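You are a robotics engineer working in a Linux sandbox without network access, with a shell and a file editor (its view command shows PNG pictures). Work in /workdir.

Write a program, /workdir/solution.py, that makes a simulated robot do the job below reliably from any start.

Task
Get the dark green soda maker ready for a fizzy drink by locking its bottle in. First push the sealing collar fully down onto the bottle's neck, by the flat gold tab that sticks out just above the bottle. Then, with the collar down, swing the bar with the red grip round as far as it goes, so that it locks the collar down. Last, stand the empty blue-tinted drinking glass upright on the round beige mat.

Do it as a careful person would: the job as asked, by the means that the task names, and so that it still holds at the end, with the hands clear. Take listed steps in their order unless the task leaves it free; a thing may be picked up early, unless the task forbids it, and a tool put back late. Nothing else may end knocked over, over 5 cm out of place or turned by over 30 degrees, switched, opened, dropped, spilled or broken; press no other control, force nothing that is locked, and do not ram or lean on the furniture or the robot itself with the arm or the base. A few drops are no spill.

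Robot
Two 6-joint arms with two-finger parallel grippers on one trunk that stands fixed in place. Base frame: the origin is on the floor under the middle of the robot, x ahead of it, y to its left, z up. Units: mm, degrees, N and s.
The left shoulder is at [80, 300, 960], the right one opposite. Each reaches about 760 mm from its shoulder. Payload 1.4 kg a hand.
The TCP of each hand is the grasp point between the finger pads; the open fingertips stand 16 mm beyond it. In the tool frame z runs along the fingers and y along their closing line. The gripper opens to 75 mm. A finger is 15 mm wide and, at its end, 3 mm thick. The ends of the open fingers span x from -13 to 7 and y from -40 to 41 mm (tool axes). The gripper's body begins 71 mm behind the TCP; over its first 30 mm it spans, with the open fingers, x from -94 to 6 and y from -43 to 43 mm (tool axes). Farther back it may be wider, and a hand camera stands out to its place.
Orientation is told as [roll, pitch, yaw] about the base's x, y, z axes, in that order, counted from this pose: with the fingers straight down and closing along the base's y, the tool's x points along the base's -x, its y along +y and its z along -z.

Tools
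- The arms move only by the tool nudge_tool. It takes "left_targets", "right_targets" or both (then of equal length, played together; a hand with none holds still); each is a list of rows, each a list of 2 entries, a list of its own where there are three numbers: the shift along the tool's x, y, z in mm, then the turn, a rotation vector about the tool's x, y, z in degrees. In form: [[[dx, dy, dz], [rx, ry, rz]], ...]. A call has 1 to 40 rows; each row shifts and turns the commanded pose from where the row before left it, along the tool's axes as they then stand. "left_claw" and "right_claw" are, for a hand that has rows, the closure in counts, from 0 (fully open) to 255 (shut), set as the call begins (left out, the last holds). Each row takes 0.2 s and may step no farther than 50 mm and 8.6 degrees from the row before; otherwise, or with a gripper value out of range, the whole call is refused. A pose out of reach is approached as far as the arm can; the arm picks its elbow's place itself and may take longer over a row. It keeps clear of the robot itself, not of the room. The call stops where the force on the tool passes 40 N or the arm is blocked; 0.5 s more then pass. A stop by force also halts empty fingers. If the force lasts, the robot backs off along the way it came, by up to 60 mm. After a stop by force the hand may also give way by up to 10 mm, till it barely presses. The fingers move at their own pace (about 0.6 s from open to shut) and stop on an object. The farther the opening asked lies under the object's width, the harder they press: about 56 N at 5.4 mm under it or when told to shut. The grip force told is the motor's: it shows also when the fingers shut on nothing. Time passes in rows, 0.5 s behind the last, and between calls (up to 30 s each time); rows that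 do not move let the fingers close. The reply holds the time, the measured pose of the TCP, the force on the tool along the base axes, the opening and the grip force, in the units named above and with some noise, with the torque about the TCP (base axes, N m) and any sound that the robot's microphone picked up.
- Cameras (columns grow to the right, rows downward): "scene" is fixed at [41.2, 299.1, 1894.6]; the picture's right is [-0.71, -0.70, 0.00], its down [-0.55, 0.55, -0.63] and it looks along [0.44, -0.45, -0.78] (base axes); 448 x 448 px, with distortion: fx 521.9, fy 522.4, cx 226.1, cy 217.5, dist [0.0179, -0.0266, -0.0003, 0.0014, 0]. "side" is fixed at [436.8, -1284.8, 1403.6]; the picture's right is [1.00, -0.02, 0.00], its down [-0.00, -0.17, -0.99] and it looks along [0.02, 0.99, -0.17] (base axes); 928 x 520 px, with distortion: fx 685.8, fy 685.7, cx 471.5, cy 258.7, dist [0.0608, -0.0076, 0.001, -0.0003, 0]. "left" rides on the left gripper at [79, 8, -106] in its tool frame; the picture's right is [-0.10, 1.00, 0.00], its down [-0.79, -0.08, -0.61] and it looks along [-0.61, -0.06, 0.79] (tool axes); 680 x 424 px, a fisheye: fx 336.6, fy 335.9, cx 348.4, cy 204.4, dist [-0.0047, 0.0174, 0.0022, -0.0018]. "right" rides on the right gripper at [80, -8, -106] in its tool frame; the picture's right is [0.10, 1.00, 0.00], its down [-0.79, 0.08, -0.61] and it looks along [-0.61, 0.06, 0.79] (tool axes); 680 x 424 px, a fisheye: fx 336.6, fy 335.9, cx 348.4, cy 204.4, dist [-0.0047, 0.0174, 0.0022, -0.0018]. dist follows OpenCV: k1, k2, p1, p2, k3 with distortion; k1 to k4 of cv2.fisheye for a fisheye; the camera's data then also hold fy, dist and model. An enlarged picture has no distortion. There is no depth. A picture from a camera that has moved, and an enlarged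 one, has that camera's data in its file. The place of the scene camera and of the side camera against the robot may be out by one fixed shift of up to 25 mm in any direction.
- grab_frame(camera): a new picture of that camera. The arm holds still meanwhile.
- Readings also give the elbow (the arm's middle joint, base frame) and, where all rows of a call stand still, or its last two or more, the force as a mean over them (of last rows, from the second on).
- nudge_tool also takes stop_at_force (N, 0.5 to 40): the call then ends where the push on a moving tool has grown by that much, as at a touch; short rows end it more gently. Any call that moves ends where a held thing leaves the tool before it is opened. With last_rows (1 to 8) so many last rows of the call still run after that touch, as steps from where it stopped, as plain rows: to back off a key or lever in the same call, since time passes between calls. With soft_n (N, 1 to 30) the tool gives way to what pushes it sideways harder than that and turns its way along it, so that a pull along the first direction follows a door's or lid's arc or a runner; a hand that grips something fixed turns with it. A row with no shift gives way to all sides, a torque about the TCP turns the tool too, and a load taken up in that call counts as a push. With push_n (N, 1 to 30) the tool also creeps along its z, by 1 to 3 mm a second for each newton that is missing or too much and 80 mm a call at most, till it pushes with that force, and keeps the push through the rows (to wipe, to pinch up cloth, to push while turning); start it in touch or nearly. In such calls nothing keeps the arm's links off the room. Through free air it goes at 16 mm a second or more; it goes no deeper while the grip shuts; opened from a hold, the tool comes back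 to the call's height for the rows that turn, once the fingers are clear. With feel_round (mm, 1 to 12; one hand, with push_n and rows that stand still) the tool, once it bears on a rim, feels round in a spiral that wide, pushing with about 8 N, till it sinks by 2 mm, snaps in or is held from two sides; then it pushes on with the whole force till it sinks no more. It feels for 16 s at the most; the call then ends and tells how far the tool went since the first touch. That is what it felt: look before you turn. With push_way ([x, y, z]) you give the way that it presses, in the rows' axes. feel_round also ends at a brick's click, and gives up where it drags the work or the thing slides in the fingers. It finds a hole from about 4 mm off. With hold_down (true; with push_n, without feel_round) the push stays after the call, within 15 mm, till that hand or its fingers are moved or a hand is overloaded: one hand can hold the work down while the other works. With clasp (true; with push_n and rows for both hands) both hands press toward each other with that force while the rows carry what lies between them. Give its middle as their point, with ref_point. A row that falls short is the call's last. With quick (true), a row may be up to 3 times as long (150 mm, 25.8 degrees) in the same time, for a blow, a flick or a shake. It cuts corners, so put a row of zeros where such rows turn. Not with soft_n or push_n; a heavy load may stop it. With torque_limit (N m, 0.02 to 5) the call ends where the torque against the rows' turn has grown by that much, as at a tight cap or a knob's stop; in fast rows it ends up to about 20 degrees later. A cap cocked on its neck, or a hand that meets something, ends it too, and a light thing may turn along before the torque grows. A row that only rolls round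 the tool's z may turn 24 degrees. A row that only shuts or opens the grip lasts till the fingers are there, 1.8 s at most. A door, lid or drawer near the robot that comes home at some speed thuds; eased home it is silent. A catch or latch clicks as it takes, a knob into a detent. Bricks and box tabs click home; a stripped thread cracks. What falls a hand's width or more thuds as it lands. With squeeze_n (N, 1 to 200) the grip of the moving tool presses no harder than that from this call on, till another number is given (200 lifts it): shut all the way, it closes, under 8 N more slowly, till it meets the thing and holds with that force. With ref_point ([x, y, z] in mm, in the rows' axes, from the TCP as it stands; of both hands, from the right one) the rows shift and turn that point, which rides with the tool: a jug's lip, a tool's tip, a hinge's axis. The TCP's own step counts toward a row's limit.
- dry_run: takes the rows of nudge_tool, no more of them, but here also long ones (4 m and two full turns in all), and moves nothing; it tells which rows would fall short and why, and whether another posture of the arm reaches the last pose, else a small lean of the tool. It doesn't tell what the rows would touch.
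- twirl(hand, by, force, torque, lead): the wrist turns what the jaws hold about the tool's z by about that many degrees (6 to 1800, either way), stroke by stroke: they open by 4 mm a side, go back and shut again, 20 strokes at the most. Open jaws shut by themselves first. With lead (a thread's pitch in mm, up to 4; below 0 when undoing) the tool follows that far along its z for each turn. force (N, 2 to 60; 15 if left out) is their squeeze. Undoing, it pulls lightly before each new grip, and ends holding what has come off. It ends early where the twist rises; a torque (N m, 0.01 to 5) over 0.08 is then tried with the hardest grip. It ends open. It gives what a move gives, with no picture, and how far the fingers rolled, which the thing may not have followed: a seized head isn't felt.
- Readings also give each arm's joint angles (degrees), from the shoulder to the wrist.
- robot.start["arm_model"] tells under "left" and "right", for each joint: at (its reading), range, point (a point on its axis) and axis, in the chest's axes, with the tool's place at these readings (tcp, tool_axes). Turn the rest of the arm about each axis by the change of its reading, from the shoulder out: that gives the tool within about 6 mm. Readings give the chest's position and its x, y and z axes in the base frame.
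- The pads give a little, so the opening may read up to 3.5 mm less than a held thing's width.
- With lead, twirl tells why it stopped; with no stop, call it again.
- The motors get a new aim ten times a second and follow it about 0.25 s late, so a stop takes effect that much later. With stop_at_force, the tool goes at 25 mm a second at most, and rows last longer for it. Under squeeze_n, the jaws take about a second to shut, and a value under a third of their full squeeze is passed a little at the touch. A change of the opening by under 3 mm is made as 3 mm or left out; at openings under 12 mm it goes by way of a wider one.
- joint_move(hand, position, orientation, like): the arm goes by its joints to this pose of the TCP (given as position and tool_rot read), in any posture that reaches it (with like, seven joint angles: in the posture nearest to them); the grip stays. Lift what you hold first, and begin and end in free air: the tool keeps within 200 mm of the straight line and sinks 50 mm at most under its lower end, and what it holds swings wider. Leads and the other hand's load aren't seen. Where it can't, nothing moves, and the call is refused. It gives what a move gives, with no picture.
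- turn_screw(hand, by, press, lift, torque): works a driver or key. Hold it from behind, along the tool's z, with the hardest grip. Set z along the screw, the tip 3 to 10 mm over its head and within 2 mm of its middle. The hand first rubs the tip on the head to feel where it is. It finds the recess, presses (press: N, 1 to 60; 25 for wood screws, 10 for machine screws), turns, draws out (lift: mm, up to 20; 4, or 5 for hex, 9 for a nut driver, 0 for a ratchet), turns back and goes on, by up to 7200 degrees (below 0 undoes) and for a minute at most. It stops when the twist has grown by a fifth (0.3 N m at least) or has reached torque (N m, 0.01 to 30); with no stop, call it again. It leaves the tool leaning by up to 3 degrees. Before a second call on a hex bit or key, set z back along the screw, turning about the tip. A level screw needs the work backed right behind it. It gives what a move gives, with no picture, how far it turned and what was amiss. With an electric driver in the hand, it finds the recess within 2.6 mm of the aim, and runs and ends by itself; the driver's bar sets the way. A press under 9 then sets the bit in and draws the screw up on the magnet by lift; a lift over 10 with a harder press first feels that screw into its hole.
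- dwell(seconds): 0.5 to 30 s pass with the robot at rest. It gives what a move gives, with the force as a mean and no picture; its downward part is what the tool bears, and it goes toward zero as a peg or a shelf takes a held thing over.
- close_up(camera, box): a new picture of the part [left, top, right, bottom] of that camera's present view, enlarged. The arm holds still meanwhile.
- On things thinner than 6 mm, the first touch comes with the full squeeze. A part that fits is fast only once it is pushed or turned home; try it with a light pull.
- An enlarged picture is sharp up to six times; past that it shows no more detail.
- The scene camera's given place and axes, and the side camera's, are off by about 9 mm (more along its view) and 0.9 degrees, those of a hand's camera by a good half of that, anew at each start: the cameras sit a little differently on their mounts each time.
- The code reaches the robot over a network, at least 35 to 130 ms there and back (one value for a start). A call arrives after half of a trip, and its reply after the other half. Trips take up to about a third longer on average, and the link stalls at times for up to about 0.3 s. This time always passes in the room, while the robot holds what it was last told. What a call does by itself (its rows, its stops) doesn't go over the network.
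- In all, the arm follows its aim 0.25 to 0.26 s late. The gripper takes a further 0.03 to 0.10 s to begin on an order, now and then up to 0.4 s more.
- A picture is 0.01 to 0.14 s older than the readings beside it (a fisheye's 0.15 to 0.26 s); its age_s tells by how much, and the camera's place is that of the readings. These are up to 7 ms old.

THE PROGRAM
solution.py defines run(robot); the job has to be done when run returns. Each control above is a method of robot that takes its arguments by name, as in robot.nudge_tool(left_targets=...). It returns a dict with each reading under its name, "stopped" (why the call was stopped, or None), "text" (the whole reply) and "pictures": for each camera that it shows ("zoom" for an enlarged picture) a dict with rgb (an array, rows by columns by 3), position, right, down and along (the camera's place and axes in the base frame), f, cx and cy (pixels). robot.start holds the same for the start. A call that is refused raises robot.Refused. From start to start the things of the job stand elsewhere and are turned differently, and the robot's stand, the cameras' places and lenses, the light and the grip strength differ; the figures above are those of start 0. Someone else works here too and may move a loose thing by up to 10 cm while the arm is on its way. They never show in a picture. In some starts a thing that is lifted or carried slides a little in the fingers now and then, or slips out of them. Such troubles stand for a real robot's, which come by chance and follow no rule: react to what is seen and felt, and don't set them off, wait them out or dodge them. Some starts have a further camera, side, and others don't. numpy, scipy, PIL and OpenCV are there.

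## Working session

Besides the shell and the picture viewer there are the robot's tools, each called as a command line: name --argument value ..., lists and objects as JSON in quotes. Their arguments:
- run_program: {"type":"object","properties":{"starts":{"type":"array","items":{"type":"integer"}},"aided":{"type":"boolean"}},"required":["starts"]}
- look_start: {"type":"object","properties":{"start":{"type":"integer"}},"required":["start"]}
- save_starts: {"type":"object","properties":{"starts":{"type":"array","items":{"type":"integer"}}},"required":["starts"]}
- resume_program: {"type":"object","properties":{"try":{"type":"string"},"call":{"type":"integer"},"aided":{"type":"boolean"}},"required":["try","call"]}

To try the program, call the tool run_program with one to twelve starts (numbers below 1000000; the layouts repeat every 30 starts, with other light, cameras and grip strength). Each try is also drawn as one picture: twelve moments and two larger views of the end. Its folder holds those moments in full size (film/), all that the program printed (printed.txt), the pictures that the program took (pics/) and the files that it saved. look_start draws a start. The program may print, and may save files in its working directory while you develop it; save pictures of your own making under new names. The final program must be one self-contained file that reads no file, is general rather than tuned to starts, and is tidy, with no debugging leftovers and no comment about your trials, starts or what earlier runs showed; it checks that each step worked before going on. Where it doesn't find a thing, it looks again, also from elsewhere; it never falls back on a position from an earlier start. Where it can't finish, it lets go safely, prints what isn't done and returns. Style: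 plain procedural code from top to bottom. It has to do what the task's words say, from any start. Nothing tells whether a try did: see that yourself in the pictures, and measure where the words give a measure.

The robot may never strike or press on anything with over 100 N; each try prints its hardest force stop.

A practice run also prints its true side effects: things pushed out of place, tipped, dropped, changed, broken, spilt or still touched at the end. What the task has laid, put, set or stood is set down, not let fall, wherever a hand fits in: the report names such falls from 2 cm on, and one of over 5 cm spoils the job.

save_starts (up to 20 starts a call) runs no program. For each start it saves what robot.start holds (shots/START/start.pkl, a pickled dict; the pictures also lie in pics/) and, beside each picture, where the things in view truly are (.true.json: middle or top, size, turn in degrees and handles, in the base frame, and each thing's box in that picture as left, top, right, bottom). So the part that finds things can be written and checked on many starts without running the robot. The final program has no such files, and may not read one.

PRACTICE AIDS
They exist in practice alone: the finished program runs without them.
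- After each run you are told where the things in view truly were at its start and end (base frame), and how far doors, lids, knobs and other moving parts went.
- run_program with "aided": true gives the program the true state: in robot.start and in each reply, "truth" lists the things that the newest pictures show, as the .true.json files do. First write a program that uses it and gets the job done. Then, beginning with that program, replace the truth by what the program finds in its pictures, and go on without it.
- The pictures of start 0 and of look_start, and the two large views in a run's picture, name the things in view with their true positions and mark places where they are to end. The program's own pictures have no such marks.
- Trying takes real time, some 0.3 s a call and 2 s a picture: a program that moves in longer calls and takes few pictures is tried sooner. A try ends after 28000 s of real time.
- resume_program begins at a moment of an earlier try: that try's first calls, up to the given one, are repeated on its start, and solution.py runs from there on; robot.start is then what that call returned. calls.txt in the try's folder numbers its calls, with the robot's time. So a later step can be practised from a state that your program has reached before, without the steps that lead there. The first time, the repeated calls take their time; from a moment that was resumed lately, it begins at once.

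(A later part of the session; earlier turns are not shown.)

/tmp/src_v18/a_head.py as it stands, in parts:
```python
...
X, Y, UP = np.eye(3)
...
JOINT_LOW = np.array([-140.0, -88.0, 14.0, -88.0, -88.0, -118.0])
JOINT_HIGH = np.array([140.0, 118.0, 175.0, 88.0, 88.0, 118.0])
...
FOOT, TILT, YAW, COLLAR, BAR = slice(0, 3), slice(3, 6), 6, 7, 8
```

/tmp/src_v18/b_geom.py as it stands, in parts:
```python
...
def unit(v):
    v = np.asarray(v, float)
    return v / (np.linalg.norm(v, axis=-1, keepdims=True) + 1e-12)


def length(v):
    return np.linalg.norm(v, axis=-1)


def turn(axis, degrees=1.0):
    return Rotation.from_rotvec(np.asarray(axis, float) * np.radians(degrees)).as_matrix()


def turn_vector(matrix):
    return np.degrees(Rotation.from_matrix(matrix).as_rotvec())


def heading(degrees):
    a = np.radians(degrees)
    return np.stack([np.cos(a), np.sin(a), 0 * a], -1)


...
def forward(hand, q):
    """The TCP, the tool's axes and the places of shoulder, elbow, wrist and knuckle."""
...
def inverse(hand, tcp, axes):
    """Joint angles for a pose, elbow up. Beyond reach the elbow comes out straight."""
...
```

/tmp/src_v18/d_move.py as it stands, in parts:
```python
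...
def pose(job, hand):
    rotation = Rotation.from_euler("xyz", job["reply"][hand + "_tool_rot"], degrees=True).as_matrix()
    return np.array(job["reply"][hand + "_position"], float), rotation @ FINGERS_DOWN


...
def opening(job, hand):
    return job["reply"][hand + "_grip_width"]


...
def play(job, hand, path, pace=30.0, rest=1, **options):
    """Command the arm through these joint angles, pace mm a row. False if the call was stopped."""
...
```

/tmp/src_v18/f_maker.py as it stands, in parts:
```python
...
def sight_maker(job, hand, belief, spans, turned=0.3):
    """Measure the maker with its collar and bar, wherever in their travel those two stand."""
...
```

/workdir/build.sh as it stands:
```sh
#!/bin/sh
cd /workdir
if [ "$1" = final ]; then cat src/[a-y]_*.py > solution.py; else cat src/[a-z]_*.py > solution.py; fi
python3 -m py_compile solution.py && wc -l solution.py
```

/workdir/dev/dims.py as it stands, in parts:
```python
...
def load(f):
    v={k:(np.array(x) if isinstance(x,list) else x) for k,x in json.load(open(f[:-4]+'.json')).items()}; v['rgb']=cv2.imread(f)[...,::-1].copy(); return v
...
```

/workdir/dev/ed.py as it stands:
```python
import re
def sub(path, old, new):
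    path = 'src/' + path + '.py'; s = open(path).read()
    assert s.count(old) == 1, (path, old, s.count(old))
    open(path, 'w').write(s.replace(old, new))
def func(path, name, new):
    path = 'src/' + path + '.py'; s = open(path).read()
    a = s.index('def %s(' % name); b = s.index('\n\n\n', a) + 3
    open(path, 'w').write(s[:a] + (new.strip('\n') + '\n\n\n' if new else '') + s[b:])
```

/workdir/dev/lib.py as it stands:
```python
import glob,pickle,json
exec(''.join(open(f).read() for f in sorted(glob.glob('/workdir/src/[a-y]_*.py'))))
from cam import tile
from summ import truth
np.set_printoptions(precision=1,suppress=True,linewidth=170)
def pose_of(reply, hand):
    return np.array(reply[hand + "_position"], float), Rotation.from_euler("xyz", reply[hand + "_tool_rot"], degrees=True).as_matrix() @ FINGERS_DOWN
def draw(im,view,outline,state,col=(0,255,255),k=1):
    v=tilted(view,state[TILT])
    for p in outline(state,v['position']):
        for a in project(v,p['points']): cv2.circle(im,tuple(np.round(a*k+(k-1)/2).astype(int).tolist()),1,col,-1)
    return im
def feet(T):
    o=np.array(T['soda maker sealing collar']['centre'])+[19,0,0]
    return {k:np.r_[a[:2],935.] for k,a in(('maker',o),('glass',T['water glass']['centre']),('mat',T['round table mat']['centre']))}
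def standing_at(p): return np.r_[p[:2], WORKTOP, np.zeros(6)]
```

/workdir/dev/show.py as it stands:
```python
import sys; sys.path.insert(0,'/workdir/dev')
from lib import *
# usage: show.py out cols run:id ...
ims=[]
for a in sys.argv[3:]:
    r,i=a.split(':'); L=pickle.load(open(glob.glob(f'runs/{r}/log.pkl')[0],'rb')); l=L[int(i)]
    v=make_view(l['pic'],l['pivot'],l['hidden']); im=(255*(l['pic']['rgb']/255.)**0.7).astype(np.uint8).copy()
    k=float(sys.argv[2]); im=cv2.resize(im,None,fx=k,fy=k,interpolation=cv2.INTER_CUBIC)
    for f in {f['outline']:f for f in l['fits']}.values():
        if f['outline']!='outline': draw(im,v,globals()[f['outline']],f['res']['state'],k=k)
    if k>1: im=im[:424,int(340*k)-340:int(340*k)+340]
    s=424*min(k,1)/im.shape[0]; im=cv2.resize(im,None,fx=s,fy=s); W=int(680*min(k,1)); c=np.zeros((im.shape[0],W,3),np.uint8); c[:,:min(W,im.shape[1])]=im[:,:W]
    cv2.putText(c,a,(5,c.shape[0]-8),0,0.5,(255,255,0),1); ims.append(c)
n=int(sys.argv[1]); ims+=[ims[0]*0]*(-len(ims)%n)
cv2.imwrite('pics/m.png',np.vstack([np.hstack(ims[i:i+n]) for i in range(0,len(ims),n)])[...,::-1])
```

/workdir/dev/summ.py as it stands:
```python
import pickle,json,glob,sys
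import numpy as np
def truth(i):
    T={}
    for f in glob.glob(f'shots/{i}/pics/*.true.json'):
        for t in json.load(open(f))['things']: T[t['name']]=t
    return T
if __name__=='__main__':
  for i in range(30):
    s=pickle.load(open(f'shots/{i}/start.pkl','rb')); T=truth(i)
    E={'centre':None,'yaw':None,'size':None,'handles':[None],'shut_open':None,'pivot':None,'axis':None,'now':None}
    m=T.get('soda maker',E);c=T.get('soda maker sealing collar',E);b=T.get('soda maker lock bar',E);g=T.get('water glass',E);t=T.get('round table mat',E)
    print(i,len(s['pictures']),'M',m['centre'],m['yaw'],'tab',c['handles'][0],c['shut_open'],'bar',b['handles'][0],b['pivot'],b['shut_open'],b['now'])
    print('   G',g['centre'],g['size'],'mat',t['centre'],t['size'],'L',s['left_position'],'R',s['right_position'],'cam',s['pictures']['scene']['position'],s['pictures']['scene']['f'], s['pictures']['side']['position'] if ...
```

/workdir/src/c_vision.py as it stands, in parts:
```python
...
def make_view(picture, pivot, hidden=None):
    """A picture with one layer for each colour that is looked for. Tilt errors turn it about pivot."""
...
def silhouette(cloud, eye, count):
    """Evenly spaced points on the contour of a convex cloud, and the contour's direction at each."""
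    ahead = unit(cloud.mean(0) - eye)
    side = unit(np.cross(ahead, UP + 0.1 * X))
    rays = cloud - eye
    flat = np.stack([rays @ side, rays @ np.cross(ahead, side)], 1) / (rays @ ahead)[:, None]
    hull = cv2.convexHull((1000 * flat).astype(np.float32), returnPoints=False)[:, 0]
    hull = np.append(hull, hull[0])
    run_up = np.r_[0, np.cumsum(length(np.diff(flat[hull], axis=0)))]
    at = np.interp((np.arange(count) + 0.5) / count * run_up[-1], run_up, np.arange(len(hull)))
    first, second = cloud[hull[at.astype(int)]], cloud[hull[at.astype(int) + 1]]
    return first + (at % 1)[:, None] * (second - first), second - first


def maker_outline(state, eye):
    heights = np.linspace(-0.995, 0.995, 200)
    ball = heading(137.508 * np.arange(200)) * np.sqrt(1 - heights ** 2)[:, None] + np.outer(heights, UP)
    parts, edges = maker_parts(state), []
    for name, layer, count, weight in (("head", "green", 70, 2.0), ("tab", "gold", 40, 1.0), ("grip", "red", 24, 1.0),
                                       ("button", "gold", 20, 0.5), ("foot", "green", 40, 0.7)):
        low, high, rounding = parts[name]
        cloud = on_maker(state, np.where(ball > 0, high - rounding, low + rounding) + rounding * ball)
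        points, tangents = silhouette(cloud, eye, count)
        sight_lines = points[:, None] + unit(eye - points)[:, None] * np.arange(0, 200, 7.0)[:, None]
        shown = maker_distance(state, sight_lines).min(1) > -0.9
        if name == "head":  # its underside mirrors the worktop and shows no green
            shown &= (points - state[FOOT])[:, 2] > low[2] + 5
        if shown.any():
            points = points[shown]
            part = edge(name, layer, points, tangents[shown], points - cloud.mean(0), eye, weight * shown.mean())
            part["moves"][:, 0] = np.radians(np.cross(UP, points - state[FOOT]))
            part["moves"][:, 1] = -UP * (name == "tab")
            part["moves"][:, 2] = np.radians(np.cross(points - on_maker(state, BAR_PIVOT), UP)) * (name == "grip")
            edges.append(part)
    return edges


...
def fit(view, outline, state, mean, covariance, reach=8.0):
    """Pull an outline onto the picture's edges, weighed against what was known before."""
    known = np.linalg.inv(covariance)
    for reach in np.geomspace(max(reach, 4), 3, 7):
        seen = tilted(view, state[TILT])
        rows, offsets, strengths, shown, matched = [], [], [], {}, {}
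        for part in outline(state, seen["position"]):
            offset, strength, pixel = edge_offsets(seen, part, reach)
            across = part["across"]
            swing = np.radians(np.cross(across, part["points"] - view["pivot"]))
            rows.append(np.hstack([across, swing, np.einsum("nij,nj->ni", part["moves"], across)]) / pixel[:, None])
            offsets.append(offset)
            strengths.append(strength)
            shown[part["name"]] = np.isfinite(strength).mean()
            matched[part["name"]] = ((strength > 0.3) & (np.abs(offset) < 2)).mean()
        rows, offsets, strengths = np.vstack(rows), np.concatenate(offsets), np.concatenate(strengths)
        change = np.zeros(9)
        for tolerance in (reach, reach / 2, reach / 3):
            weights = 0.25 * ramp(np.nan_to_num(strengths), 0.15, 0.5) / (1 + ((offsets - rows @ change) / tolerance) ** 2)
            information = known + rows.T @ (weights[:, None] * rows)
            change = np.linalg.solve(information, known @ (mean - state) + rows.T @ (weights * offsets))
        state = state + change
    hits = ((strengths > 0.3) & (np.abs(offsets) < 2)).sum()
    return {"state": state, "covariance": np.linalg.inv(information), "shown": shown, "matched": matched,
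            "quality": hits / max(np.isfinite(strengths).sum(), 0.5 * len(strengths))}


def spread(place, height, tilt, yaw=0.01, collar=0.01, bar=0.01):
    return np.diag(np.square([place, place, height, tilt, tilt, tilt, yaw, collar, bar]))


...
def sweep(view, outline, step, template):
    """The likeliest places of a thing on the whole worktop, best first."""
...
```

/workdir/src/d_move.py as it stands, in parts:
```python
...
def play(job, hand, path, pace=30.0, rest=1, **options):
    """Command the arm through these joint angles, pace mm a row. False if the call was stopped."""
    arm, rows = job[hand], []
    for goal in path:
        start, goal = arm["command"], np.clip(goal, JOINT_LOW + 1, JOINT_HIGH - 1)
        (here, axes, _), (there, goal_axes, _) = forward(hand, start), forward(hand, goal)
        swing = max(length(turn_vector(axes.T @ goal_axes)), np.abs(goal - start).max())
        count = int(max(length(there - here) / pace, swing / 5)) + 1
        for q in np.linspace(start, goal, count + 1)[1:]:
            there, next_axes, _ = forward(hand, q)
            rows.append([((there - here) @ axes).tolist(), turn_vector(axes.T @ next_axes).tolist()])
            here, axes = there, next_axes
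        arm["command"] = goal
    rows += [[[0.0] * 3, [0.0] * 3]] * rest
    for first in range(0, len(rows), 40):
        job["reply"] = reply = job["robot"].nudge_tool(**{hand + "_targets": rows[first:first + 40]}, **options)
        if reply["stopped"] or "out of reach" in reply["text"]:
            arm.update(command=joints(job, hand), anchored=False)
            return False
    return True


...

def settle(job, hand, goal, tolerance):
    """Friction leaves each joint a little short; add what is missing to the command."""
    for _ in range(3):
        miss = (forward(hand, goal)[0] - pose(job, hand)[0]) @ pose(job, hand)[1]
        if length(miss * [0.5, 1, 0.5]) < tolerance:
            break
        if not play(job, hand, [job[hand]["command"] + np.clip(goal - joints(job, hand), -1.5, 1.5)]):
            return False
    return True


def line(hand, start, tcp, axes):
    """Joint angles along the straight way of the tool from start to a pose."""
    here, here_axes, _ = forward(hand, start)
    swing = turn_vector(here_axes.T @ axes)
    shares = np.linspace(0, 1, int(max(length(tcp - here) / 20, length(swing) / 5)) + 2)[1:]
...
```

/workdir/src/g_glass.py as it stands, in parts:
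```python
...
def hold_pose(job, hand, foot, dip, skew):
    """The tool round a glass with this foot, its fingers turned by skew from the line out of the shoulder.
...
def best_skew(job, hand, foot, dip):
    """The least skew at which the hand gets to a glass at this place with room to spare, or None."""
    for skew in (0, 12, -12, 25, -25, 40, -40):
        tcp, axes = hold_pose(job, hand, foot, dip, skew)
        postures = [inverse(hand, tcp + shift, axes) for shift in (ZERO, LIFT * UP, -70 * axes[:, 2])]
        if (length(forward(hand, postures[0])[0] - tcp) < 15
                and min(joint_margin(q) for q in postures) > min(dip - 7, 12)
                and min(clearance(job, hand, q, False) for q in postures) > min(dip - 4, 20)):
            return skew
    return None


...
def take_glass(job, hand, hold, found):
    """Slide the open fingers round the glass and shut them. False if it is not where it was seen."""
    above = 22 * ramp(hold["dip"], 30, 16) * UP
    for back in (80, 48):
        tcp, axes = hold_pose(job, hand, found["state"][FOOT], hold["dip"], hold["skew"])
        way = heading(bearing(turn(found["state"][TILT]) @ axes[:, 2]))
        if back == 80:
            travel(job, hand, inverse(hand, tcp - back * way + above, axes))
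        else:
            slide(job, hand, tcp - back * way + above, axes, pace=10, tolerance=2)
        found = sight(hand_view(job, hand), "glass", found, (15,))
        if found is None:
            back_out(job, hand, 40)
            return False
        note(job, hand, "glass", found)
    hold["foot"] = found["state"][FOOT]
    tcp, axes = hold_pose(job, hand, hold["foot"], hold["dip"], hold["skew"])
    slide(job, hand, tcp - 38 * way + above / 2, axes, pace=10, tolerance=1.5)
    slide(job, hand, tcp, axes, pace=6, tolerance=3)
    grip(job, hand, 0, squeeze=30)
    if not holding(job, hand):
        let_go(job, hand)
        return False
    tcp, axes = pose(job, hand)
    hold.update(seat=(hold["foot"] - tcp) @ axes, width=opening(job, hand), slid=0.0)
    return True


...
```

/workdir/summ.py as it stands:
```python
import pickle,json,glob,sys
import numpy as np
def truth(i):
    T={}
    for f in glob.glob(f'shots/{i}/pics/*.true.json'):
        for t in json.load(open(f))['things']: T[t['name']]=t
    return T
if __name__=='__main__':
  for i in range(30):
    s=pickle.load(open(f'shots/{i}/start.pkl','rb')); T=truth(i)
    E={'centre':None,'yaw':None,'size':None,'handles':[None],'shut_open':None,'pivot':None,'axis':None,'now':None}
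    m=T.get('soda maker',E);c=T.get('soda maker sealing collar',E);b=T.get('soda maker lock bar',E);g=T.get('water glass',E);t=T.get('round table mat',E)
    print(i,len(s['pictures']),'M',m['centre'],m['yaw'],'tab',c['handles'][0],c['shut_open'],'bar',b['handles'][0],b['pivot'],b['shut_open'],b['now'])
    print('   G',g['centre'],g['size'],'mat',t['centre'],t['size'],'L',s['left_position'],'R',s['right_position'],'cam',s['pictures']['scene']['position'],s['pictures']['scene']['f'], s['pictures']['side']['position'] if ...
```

```bash
cd /workdir && grep "^FIT" runs/020_start37/log.txt | head -26 | cut -c1-190; grep "^FIT 13" runs/020_start37/log.txt | cut -c1-190; cat > dev/t13.py <<'E'
import sys,re,glob
for r in sorted(glob.glob('runs/'+sys.argv[1]+'/log.txt')):
    best={}
    for l in open(r):
        m=re.match(r'FIT (\d+) (\S+) maker \[(.*?)\] q (\S+)',l)
        if m and 'locate' not in m[2] and 'twist_bar/sight' not in m[2]:
            s=list(map(float,m[3].split())); q=float(m[4])
            if int(m[1]) not in best or q>best[int(m[1])][0]: best[int(m[1])]=(q,s,m[2])
    print(r.split('/')[1],' '.join(('%s%.0f/%.0f'%('F' if 'find' in w else 'L' if 'line' in w else 'v',s[6],s[5]-s[6])) for i,(q,s,w) in sorted(best.items()) if q>.55).replace('-0','0'))
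E
python3 dev/t13.py '0[12][089]*'
```

```text
FIT 0 calibrate_mount outli [ 4.5 -2.7 -1.3 -0.   0.   0. ] q 0.99 1 97/100 -1 100/100
FIT 1 calibrate_mount outli [ 1.3  5.  -1.   0.1 -0.1 -0.1] q 0.98 1 100/100 -1 95/100
FIT 2 find_maker/search_view maker [ 672.3 -151.5  934.3   -0.     0.    -0.     0.2    0.     0. ] q 0.90 head 84/100 tab 83/100 grip 100/100 button 100/100 foot 96/100
FIT 2 find_maker/search_view maker [ 458.8 -256.2  935.2   -0.     0.    -0.     1.9   -0.     0. ] q 0.26 head 48/100 tab 3/60 grip 0/100 button 5/100 foot 0/29
FIT 2 find_maker/search_view maker [ 540.5 -158.   934.9    0.    -0.     0.     3.2    0.     0. ] q 0.26 head 35/100 tab 26/100 grip 0/100 button 25/100 foot 15/57
FIT 3 find_maker/search_view maker [ 678.9 -153.6  940.7   -0.     0.1    0.    -0.2   -0.    -0. ] q 0.95 head 82/100 tab 100/100 grip 100/100 button 100/100 foot 96/100
FIT 3 find_maker/search_view maker [ 401.5 -354.6  935.3   -0.     0.     0.     1.5    0.     0. ] q 0.23 head 5/100 tab 84/100 grip 0/100 button 10/100 foot 0/100
FIT 3 find_maker/search_view maker [ 677.8 -154.4  940.8   -0.1    0.1    0.    -0.2   -0.    -0. ] q 0.96 head 82/100 tab 100/100 grip 100/100 button 100/100 foot 100/100
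FIT 4 sight_maker/sight/locate maker [ 680.2 -160.7  950.5   -2.1    4.    -6.7    1.    -0.     0.8] q 0.89 head 85/100 tab 90/100 grip 54/58 button 100/100 foot 0/0
FIT 4 view_maker/sight_maker maker [ 680.4 -161.3  950.8   -2.1    4.    -7.     1.1    0.2    0.8] q 0.90 head 87/100 tab 90/100 grip 54/58 button 100/100 foot 0/0
FIT 4 sight_maker/sight/locate maker [ 681.3 -158.9  953.5   -2.3    3.1   -6.3    1.     1.3    0.2] q 0.88 head 82/100 tab 86/100 grip 58/58 button 100/100 foot 0/0
FIT 4 view_maker/sight_maker maker [ 680.8 -159.9  953.3   -2.2    3.1   -6.5    1.     1.     0.5] q 0.88 head 82/100 tab 89/100 grip 54/58 button 100/100 foot 0/0
FIT 5 sight_maker/sight/locate maker [ 677.6 -157.9  954.5   -1.7    3.6   -6.4    1.3    0.7    0.8] q 0.85 head 85/100 tab 83/100 grip 87/100 button 87/100 foot 0/0
FIT 5 view_maker/sight_maker maker [ 677.4 -157.5  954.7   -1.6    3.5   -6.2    1.3    0.7    0.8] q 0.84 head 85/100 tab 83/100 grip 83/100 button 87/100 foot 0/0
FIT 5 sight_maker/sight/locate maker [ 677.8 -157.8  954.9   -1.8    3.4   -6.4    1.3    1.1    0.7] q 0.84 head 85/100 tab 80/100 grip 87/100 button 87/100 foot 0/0
FIT 5 view_maker/sight_maker maker [ 677.6 -157.4  955.    -1.7    3.4   -6.2    1.3    0.9    0.7] q 0.83 head 85/100 tab 76/100 grip 83/100 button 87/100 foot 0/0
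FIT 6 sight_maker/sight/locate maker [ 676.4 -156.1  955.1   -0.9    3.8   -6.4    1.3   -0.7    1.1] q 0.73 head 89/100 tab 36/100 grip 79/100 button 87/100 foot 0/0
FIT 6 n/view_maker/sight_maker maker [ 676.5 -156.1  954.9   -0.7    3.9   -6.4    1.3   -0.9    1.1] q 0.76 head 89/100 tab 36/100 grip 91/100 button 100/100 foot 0/0
FIT 6 sight_maker/sight/locate maker [ 676.5 -155.4  955.1   -1.3    3.8   -6.1    1.2    8.5    0.8] q 0.88 head 87/100 tab 90/100 grip 87/100 button 87/100 foot 0/0
FIT 6 n/view_maker/sight_maker maker [ 676.3 -155.2  954.9   -1.2    3.9   -6.     1.1    8.3    0.8] q 0.88 head 87/100 tab 90/100 grip 87/100 button 87/100 foot 0/0
FIT 7 sight_maker/sight/locate maker [ 676.8 -150.9  951.6    0.4    3.4   -5.3   -5.1    4.2   -0.1] q 0.55 head 78/94 tab 11/100 grip 75/100 foot 0/0
FIT 7 _bar/line_up/sight_maker maker [ 675.2 -153.5  950.5    1.2    3.8   -5.4   -4.8    8.4    0.1] q 0.84 head 84/92 tab 82/100 grip 75/100 foot 0/0
FIT 7 sight_maker/sight/locate maker [ 674.3 -154.2  949.5    0.7    3.6   -5.6   -4.8    8.8    0.1] q 0.88 head 84/92 tab 94/100 grip 75/100 foot 0/0
FIT 7 _bar/line_up/sight_maker maker [ 673.9 -155.5  948.9    1.1    3.8   -5.6   -4.6    8.     0.5] q 0.87 head 82/92 tab 94/100 grip 75/100 foot 0/0
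FIT 8 sight_maker/sight/locate maker [ 673.3 -154.2  946.9    1.6    3.8   -5.6   -6.     4.5    4.3] q 0.90 head 50/60 tab 97/100 grip 12/16 foot 0/0
FIT 8 ar/twist_bar/sight_maker maker [ 673.2 -154.7  947.3    1.6    3.7   -5.6   -5.8    5.2    4.3] q 0.92 head 53/58 tab 97/100 grip 12/20 foot 0/0
FIT 13 sight_maker/sight/locate maker [ 673.2 -152.7  948.3    0.6    3.5   -5.6   -6.1    3.3   24.8] q 0.54 head 35/35 tab 59/59 grip 4/16 foot 0/0
FIT 13 sight_maker/sight/locate maker [ 671.  -154.5  950.3    0.8    3.4   -5.6   -5.     7.8   26.5] q 0.51 head 32/35 tab 59/59 grip 0/12 foot 0/0
010_start18 F1/-1 F0/0 v0/4 v0/2 v0/2 v0/2
010_start3 F0/0 F-1/1 v0/-1 v0/0 v0/0 v0/0
010_start5 F0/0 F0/0 v0/-1 v0/0 v0/0 v-1/-1
010_start8 F-1/1 F1/-1 v-1/-1 v0/-2 v0/-1 v0/-2
018_start10 F0/0 F1/-1 v0/-1 v0/0 v0/-1 L0/-1 v0/0 v0/1 v0/1 L0/1 L0/1 F0/0 F0/0
018_start11 F0/0 v0/1 v0/1 v0/2 L0/0 v-1/2 v-1/2 v-1/2 L0/2 L-1/2 F-1/1
018_start12 F1/-1 F-1/1 v1/1 v1/1 v1/1 L1/1 v1/2 L1/2 L1/2 F0/0 F-2/2 v0/4
018_start15 F1/-1 F-4/4 v1/0 v1/0 v0/1 L1/0 v2/1 v1/1 v1/1 L2/1 L2/1 F0/0 F-3/3
018_start16 F-1/1 F0/0 v0/-1 v0/-1 v0/0 L0/0 v1/0 L-1/1 L0/0 F-2/2 F0/0 v0/-1
018_start9 F0/0 F0/0 v0/0 v0/-1 v0/0 L-1/1 v-1/1 v-1/1 v-1/1 L-1/1 L0/1 F0/0 F-1/1
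019_start17 F0/0 F1/-1 v0/-1 v0/-1 v0/-1 L1/-1 v1/-1 L0/0 L1/-1 F1/-1 F0/0 v0/2
019_start20 F0/0 F-1/1 v0/0 v0/1 v0/1 L0/2 v0/1 v0/0 v0/0 L-1/2 L0/1 F0/0 F-1/1 v0/0
019_start21 F0/0 F0/0 v0/-1 v0/-1 v0/-1 L-2/1 v0/-1 L-2/1 L-2/1 F0/0 F0/0 v-2/4
019_start23 F0/0 F-3/3 v0/-2 v0/-2 v0/-2 L0/-2 v0/-1 v0/0 v1/1 L1/0 L1/0 F0/0 F-7/7
019_start24 F-1/1 F0/0 v0/-6 v0/-4 v0/-3 L-3/0 v-3/1 L-3/1 L-3/1 F-1/1 F0/0
019_start26 F-1/1 F-1/1 v-1/1 v-1/1 v-1/1 v-1/1 v-1/1 L0/1 v-1/2 v-1/2 v0/2 L0/1 L0/1 F-1/1 F-3/3
019_start27 F0/0 F0/0 v0/1 v0/1 v0/1 L2/0 v1/1 L2/1 L2/0 F0/0 F0/0 v2/0 v2/1
019_start28 F0/0 F0/0 v0/-1 v0/-2 v0/-1 L0/-2 v0/-1 L-1/-1 L-1/-1 F-1/1 F0/0 v-1/1
019_start29 F0/0 F0/0 v0/0 v0/1 v0/1 L0/1 v0/2 L0/2 L0/2 F0/0 F1/-1 v0/1 F0/0 F1/-1 v0/0
020_start115 F-1/1 F0/0 v0/-5 v0/-3 v0/-1 L-2/1 v-1/2 L-1/2 L-1/2 F-1/1 F0/0 v-1/-1 v0/-5 v0/-1 v0/-6
020_start37 F0/0 F0/0 v1/-8 v1/-8 v1/-7 L-5/-1 v-4/-1 L-4/-1 v-4/-1 L-4/-1 L-3/-1 F1/-1 F0/0 v-3/-1 v-3/-2
020_start55 F0/0 F4/-4 v0/-2 v0/-1 v0/-1 L-1/0 v0/0 L-1/1 L0/0 F0/0 F3/-3 v0/-1 v1/-6
020_start85 F-1/1 F0/0 v0/-3 v0/-2 v-1/-1 L-2/1 v-1/2 L-1/2 L-1/2 F-1/1 F0/0 v-1/-1 v0/-7
```

```bash
cd /workdir && cat > dev/t14.py <<'E'
import sys,re,glob,numpy as np
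# glass displacement during approach and grip; greatest tilt; drop at release
for r in sorted(glob.glob('runs/'+sys.argv[1]+'/log.txt')):
    o=[];G=[];ty=0
    for l in open(r):
        m=re.match(r'FIT (\d+) \S*take_glass\S* glass \[(.*?)\]',l)
        if m: ty=float(m[2].split()[5]); g0=G[-1][1] if G else None
        m=re.match(r' mv \S+ (\S+) ([lr]) .* w (\S+) .*G \[(.*?)\] t(\d+) z(\S+)',l)
        if m:
            G.append((m[1],np.array(list(map(float,m[4].split()))),int(m[5]),float(m[6])))
            if m[1].endswith('take_glass/grip'): o.append('%s yaw%.0f push%.0f+%.0f w%s'%(m[2],ty,np.linalg.norm(G[-2][1]-g0),np.linalg.norm(G[-1][1]-G[-2][1]),m[3]))
            if m[1].endswith('let_go/grip'): o.append('(t%d drop%.0f)'%(G[-2][2],G[-2][3]-G[-1][3]))
    print(r.split('/')[1],*o)
E
python3 dev/t14.py '0[12][089]*' | grep -v ^010
```

```text
018_start10 l yaw1 push0+0 w68.6 (t0 drop0)
018_start11 l yaw2 push0+1 w68.0 (t0 drop0)
018_start12 l yaw5 push0+1 w68.0 (t4 drop-1) l yaw5 push0+0 w68.0 (t0 drop0) l yaw5 push0+1 w68.8 (t0 drop0)
018_start15 l yaw2 push2+1 w70.1 (t0 drop0)
018_start16 l yaw-3 push0+1 w69.8 (t0 drop0)
018_start9 l yaw1 push0+1 w69.6 (t0 drop0)
019_start17 l yaw0 push0+0 w68.3 (t6 drop-1) l yaw-1 push0+0 w67.7 (t7 drop-1) l yaw-0 push0+1 w69.4 (t0 drop0)
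019_start20 l yaw-1 push0+0 w70.3 (t1 drop0) r yaw-0 push1+1 w69.5 (t1 drop-1)
019_start21 l yaw4 push0+0 w69.0 (t1 drop0)
019_start23 l yaw2 push3+0 w70.6 (t0 drop0)
019_start24 l yaw0 push0+0 w68.7 (t2 drop-1)
019_start26 l yaw3 push0+1 w68.8 (t0 drop0)
019_start27 l yaw0 push0+0 w70.0 (t2 drop-1) l yaw-0 push0+1 w68.8 (t1 drop0) r yaw3 push0+1 w68.7 (t1 drop0)
019_start28 l yaw-1 push0+1 w67.4 (t1 drop0)
019_start29 l yaw-1 push0+0 w68.5 (t4 drop-1) r yaw2 push0+0 w67.9 (t4 drop-1)
020_start115 l yaw-2 push0+2 w61.8 (t4 drop2) r yaw-2 push8+1 w70.3 (t1 drop0)
020_start37 l yaw-5 push8+1 w69.8 (t2 drop0) r yaw-2 push0+0 w70.1 (t1 drop0)
020_start55 l yaw-2 push1+4 w60.5 (t2 drop0) r yaw-1 push3+0 w71.0 (t1 drop0)
020_start85 l yaw-2 push0+3 w62.7 (t2 drop-1) r yaw-3 push8+1 w70.2 (t1 drop0)
```

```bash
cd /workdir && rm -f pics/m.png; python3 dev/show.py 2 2 020_start37:4 020_start37:5 020_start115:30 020_start37:14
```

```text
(no output)
```

View /workdir/pics/m.png

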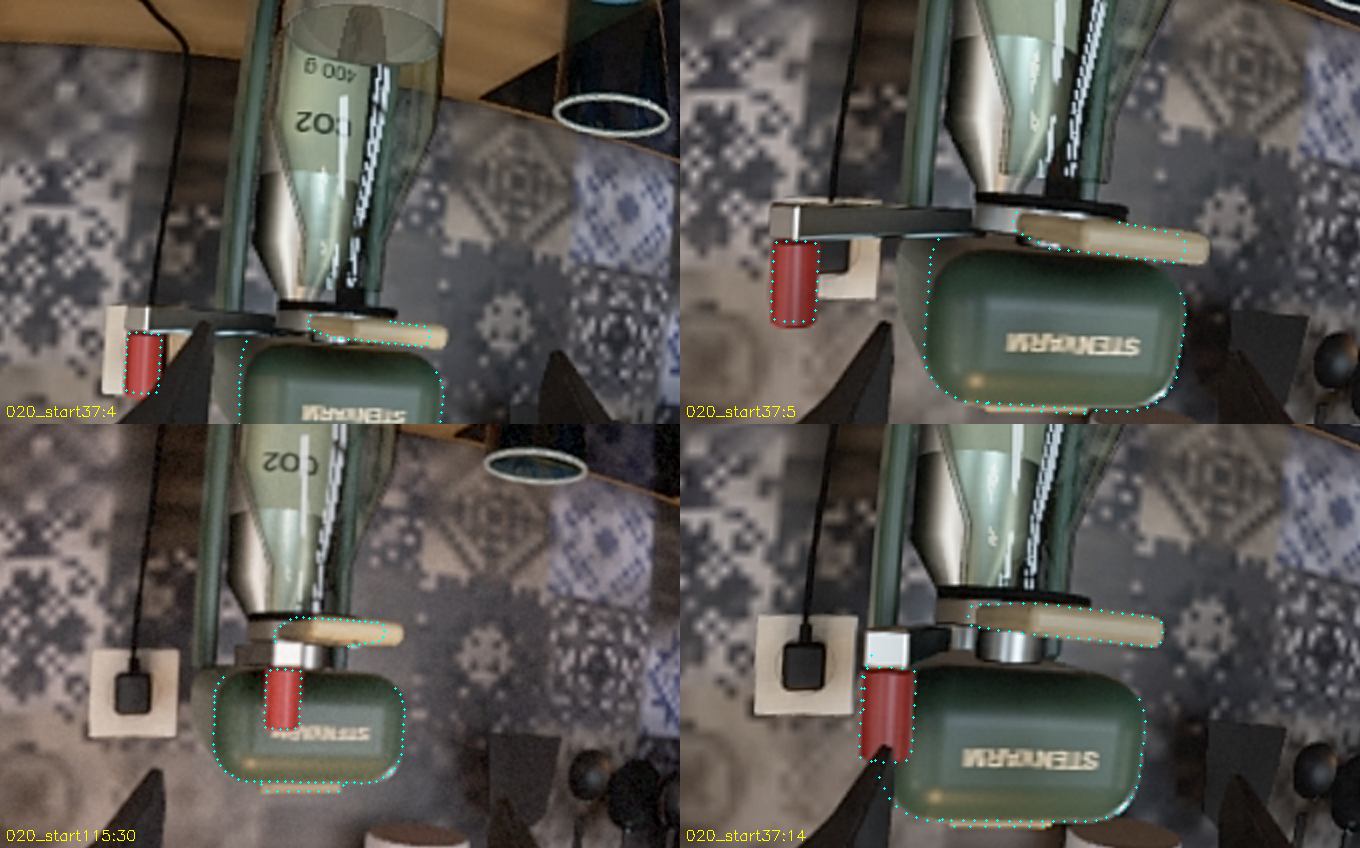

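```bash
cd /workdir && cat > dev/t15.py <<'E'
import sys; sys.path.insert(0,'/workdir/dev')
exec(open('dev/lib.py').read())
from multiprocessing import Pool
cv2.setNumThreads(1)
def one(r):
    global hand_view
    L=pickle.load(open(r,'rb')); o=[]; S=[]
    for i,l in enumerate(L):
        fs=[f for f in l['fits'] if f['outline']=='maker_outline' and f['who'].endswith('sight_maker') and 'twist_bar/s' not in f['who']]
        if not fs: continue
        f=max(fs,key=lambda f:f['res']['quality']); st=f['res']['state'].copy(); st[3:7]=0; st[:2]+=[6,-7]
        v=make_view(l['pic'],l['pivot'],l['hidden']); hand_view=lambda *a: v
        g=sight_maker(None,None,{'state':st,'covariance':spread(25,7,3,yaw=1.0)},(56,))
        k='L' if 'line' in f['who'] else 'v'
        o.append('%s%d:'%(k,i)+('--' if g is None else '%.0f q%d'%(g['state'][5]-g['state'][6],100*g['quality'])))
        if g: S.append((g['state'][5]-g['state'][6],g['quality'],g['state'][7],g['state'][8]))
    return r.split('/')[1]+' '+' '.join(o),S
if __name__=='__main__':
    R=Pool(8).map(one,sorted(sum([glob.glob('runs/'+a+'/log.pkl') for a in sys.argv[1:]],[])))
    for o,_ in R: print(o)
    S=np.array(sum([s for _,s in R],[])); print('rms yaw',np.sqrt((S[:,0]**2).mean()).round(2),'q',S[:,1].mean().round(2),S[:,1].min().round(2),'within-run sd',np.mean([np.std([x[0] for x in s]) for _,s in R]).round(2),'bar0 %.1f sd %.1f'%(S[S[:,3]<15,3].mean(),S[S[:,3]<15,3].std()),'bar40 %.1f sd %.1f'%(S[S[:,3]>36,3].mean(),S[S[:,3]>36,3].std()))
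E
nproc; export OMP_NUM_THREADS=1 OPENBLAS_NUM_THREADS=1; time python3 dev/t15.py '020*' '019_start2[0134]' '018_start1[25]'
cat > /tmp/e4.py <<'E'
exec(open('dev/ed.py').read())
sub('c_vision','''    """Evenly spaced points on the contour of a convex cloud, and the contour's direction at each."""''','''    """Points round the contour of a convex cloud, its short sides well covered, and the direction at each."""''')
sub('c_vision','length(np.diff(flat[hull], axis=0)))]','length(np.diff(flat[hull], axis=0) / np.ptp(flat, axis=0) ** 0.7))]')
sub('c_vision','''        if name == "head":  # its underside mirrors the worktop and shows no green
            shown &= (points - state[FOOT])[:, 2] > low[2] + 5
''','''        back, _, height = ((points - state[FOOT]) @ turn(UP, state[YAW])).T
        if name == "head":  # its underside, and its flanks seen from the front, mirror and show no green
            grazing = unit(points - eye) @ heading(state[YAW]) > 0.93
            shown &= (height > low[2] + 5) & ~(grazing & (back > -15))
        if name == "tab":  # its root mirrors the collar
            shown &= back < -28
''')
E
python3 /tmp/e4.py;  python3 dev/t15.py '020*' '019_start2[0134]' '018_start1[25]'
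```

```text
2
018_start12 v4:1 q94 v5:2 q93 v6:2 q94 L7:1 q89 v14:2 q97 L15:2 q84 L16:2 q81 v23:3 q97
018_start15 v4:-0 q94 v5:1 q91 v6:1 q89 L7:-0 q85 v14:1 q90 v15:1 q100 v16:1 q99 L17:1 q85 L18:1 q82
019_start20 v4:0 q94 v5:2 q95 v6:1 q94 L7:1 q88 v14:1 q100 v15:0 q98 v16:1 q96 L17:1 q79 L18:1 q82 v31:-0 q93
019_start21 v4:-1 q88 v5:-1 q90 v6:-1 q89 L7:1 q87 v14:-0 q92 L15:1 q84 L16:1 q88 v27:4 q98
019_start23 v4:-2 q94 v5:-2 q91 v6:-1 q95 L7:-2 q88 v14:-1 q100 v15:0 q100 v16:1 q100 L17:-0 q89 L18:-0 q79
019_start24 v4:-5 q94 v5:-1 q92 v6:1 q94 L7:1 q84 v14:0 q92 L15:0 q70 L16:1 q74
020_start115 v4:-5 q98 v5:1 q89 v6:1 q90 L7:1 q86 v14:1 q84 L15:2 q76 L16:2 q76 v28:-2 q94 v30:-5 q96 v32:-2 q94 v40:-6 q96
020_start37 v4:-1 q94 v5:-1 q90 v6:-1 q91 L7:-2 q87 v14:-1 q93 L15:-0 q90 v17:-1 q92 L18:-1 q86 L19:-1 q86 v26:-2 q98 v34:-2 q88
020_start55 v4:-2 q97 v5:-0 q90 v6:-0 q88 L7:1 q87 v14:1 q88 L15:1 q81 L16:1 q82 v26:-2 q96 v34:-6 q95
020_start85 v4:-3 q98 v5:1 q88 v6:1 q89 L7:1 q88 v14:2 q88 L15:2 q77 L16:1 q80 v23:-2 q94 v31:-0 q90
rms yaw 1.8 q 0.9 0.71 within-run sd 1.33 bar0 0.3 sd 1.2 bar40 40.4 sd 1.0
018_start12 v4:2 q97 v5:1 q98 v6:2 q100 L7:1 q90 v14:2 q98 L15:2 q83 L16:2 q85 v23:2 q98
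018_start15 v4:-1 q97 v5:1 q97 v6:1 q93 L7:-0 q87 v14:1 q100 v15:0 q98 v16:1 q100 L17:1 q85 L18:1 q84
019_start20 v4:1 q100 v5:1 q97 v6:1 q98 L7:1 q90 v14:2 q100 v15:-0 q100 v16:1 q100 L17:2 q84 L18:1 q82 v31:1 q94
019_start21 v4:-1 q100 v5:-1 q100 v6:-1 q98 L7:1 q89 v14:-0 q100 L15:1 q81 L16:1 q88 v27:3 q97
019_start23 v4:-2 q100 v5:-2 q100 v6:-1 q100 L7:-2 q89 v14:-1 q100 v15:1 q100 v16:1 q98 L17:-0 q89 L18:-0 q80
019_start24 v4:1 q100 v5:1 q100 v6:1 q100 L7:1 q82 v14:0 q92 L15:1 q73 L16:1 q73
020_start115 v4:1 q100 v5:2 q100 v6:2 q100 L7:1 q90 v14:1 q96 L15:2 q80 L16:2 q80 v28:-2 q94 v30:2 q98 v32:-2 q92 v40:1 q98
020_start37 v4:-1 q98 v5:-1 q100 v6:-1 q99 L7:-1 q85 v14:-1 q100 L15:-0 q87 v17:-1 q97 L18:-1 q85 L19:-1 q87 v26:-2 q98 v34:-2 q98
020_start55 v4:0 q100 v5:1 q98 v6:1 q98 L7:0 q90 v14:0 q100 L15:1 q85 L16:1 q88 v26:-3 q97 v34:0 q98
020_start85 v4:1 q100 v5:1 q98 v6:2 q100 L7:2 q87 v14:2 q100 L15:2 q82 L16:2 q85 v23:-2 q93 v31:1 q100
rms yaw 1.33 q 0.94 0.74 within-run sd 0.83 bar0 0.4 sd 0.9 bar40 40.2 sd 0.4
real	0m19.842s
user	0m38.014s
sys	0m0.805s
```

```bash
cd /workdir && cat > /tmp/e5.py <<'E'
exec(open('dev/ed.py').read())
sub('c_vision','0.5 * len(strengths))','0.42 * len(strengths))')
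sub('d_move','np.clip(goal, JOINT_LOW + 1, JOINT_HIGH - 1)','np.clip(goal, JOINT_LOW, JOINT_HIGH)')
func('d_move','settle','''
def settle(job, hand, goal, tolerance):
    """Friction leaves the tool a little short; add what is missing to the command."""
    tcp, axes, _ = forward(hand, goal)
    for _ in range(3):
        here, here_axes = pose(job, hand)
        if length((tcp - here) @ axes * [0.5, 1, 0.5]) < tolerance:
            break
        aim, aim_axes, _ = forward(hand, job[hand]["command"])
        share = min(1, 15 / length(tcp - here))
        aim_axes = turn(turn_vector(axes @ here_axes.T), share) @ aim_axes
        if not play(job, hand, [inverse(hand, aim + share * (tcp - here), aim_axes)]):
            return False
    return True
''')
sub('g_glass','- tcp) < 15\n','- tcp) < 25\n')
sub('g_glass','''    hold["foot"] = found["state"][FOOT]
    tcp, axes = hold_pose(job, hand, hold["foot"], hold["dip"], hold["skew"])
''','''    foot = found["state"][FOOT]
    tcp, axes = hold_pose(job, hand, foot, hold["dip"], hold["skew"])
''')
sub('g_glass','''    tcp, axes = pose(job, hand)
    hold.update(seat=(hold["foot"] - tcp) @ axes, width=opening(job, hand), slid=0.0)
''','''    here, axes = pose(job, hand)
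    hold.update(foot=foot + (here - tcp)[2] * UP, seat=(foot - here) @ axes, width=opening(job, hand), slid=0.0)
''')
E
python3 /tmp/e5.py; ./build.sh; export OMP_NUM_THREADS=1; python3 dev/t10.py | tr '\n' ';'; ls dev; cat > dev/t16.py <<'E'
import sys; sys.path.insert(0,'/workdir/dev')
exec(open('dev/lib.py').read())
# maker in the fixed cameras of logged runs
for r in sorted(glob.glob('runs/'+sys.argv[1]+'/log.pkl')):
    L=pickle.load(open(r,'rb')); o=[]
    for l in L:
        fs=[f for f in l['fits'] if f['outline']=='maker_outline' and 'find_maker' in f['who']]
        if not fs: continue
        v=make_view(l['pic'],l['pivot'],l['hidden']); f=max(fs,key=lambda f:f['res']['quality'])
        G=[fit(v,maker_outline,s,s,spread(20,3.2,.1,yaw=15),5) for s in sweep(v,maker_outline,8.,f['start'])]
        good=[g for g in G if length(g['state'][:2]-f['res']['state'][:2])<15]; bad=[g for g in G if length(g['state'][:2]-f['res']['state'][:2])>=15]
        o.append('%d>%d/%d'%(100*f['res']['quality'],100*max([g['quality'] for g in good],default=0),100*max([g['quality'] for g in bad],default=0)))
    print(r.split('/')[1],*o)
E
python3 dev/t16.py '019*'
```

```text
1265 solution.py
0 ('l', 35, 0, 0, 32);1 ('l', 35, 0, 0, 38) ('r', 25, 0, 0, 33);2 ('l', 35, 0, 0, 35);3 ('l', 25, 0, 0, 44) ('r', 35, 0, 0, 56);4 ('l', 35, 0, 0, 40) ('r', 35, 0, 0, 34);5 ('l', 35, 0, 0, 40);6 ('l', 35, 0, 0, 30) ('r', 35, 0, 0, 39);7 ('l', 16, 0, 0, 38) ('r', 35, 0, 0, 46);8 ('l', 35, 0, 0, 41);9 ('l', 30, 0, 0, 39);10 ('l', 35, 0, 0, 37);11 ('l', 35, 0, 0, 32);12 ('l', 35, 0, 0, 39);13 ('l', 35, 0, 0, 28);14 ('l', 35, 0, 0, 36);15 ('l', 35, 0, 0, 34);16 ('l', 35, 0, 0, 42);17 ('l', 35, 0, 0, 40);18 ('r', 35, 0, 0, 39);19 ('l', 35, 0, 0, 45) ('r', 35, 0, 0, 39);20 ('l', 35, 0, 0, 38) ('r', 35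, 0, 0, 45);21 ('l', 35, 0, 0, 48) ('r', 35, 0, 0, 65);22 ('r', 35, 0, 0, 40);23 ('l', 35, 0, 0, 37);24 ('l', 35, 0, 0, 39);25 ('l', 6, 0, 0, 34) ('r', 35, 0, 0, 50);26 ('l', 35, 0, 0, 39);27 ('l', 35, 0, 0, 32) ('r', 35, 0, 0, 33);28 ('l', 30, 0, 0, 33);29 ('l', 30, 0, 0, 32);cam.py
dims.py
e1.py
e2.py
e3.py
ed.py
exp_lib.py
fing.py
kin.py
lg.py
lib.py
show.py
show2.py
st.py
summ.py
t1.py
t10.py
t11.py
t12.py
t13.py
t14.py
t15.py
t16.py
t2.py
t3.py
t4.py
t5.py
t6.py
t7.py
t8.py
t9.py
v1.py
019_start17 88>89/23 81>80/17 82>85/25 70>75/15
019_start20 90>90/20 86>84/21 93>93/25 91>89/34
019_start21 91>91/27 90>90/24 87>88/26 85>87/24
019_start23 96>96/20 87>92/87 87>90/20 86>81/75
019_start24 93>94/31 89>98/22 92>94/30 86>92/12
019_start26 97>99/21 91>91/90 97>95/18 90>91/28
019_start27 87>88/20 92>93/21 84>86/25 91>91/18
019_start28 89>88/24 97>97/23 88>87/24 97>95/29
019_start29 90>91/31 84>84/22 84>85/37 78>78/28 88>89/38 78>79/27
```

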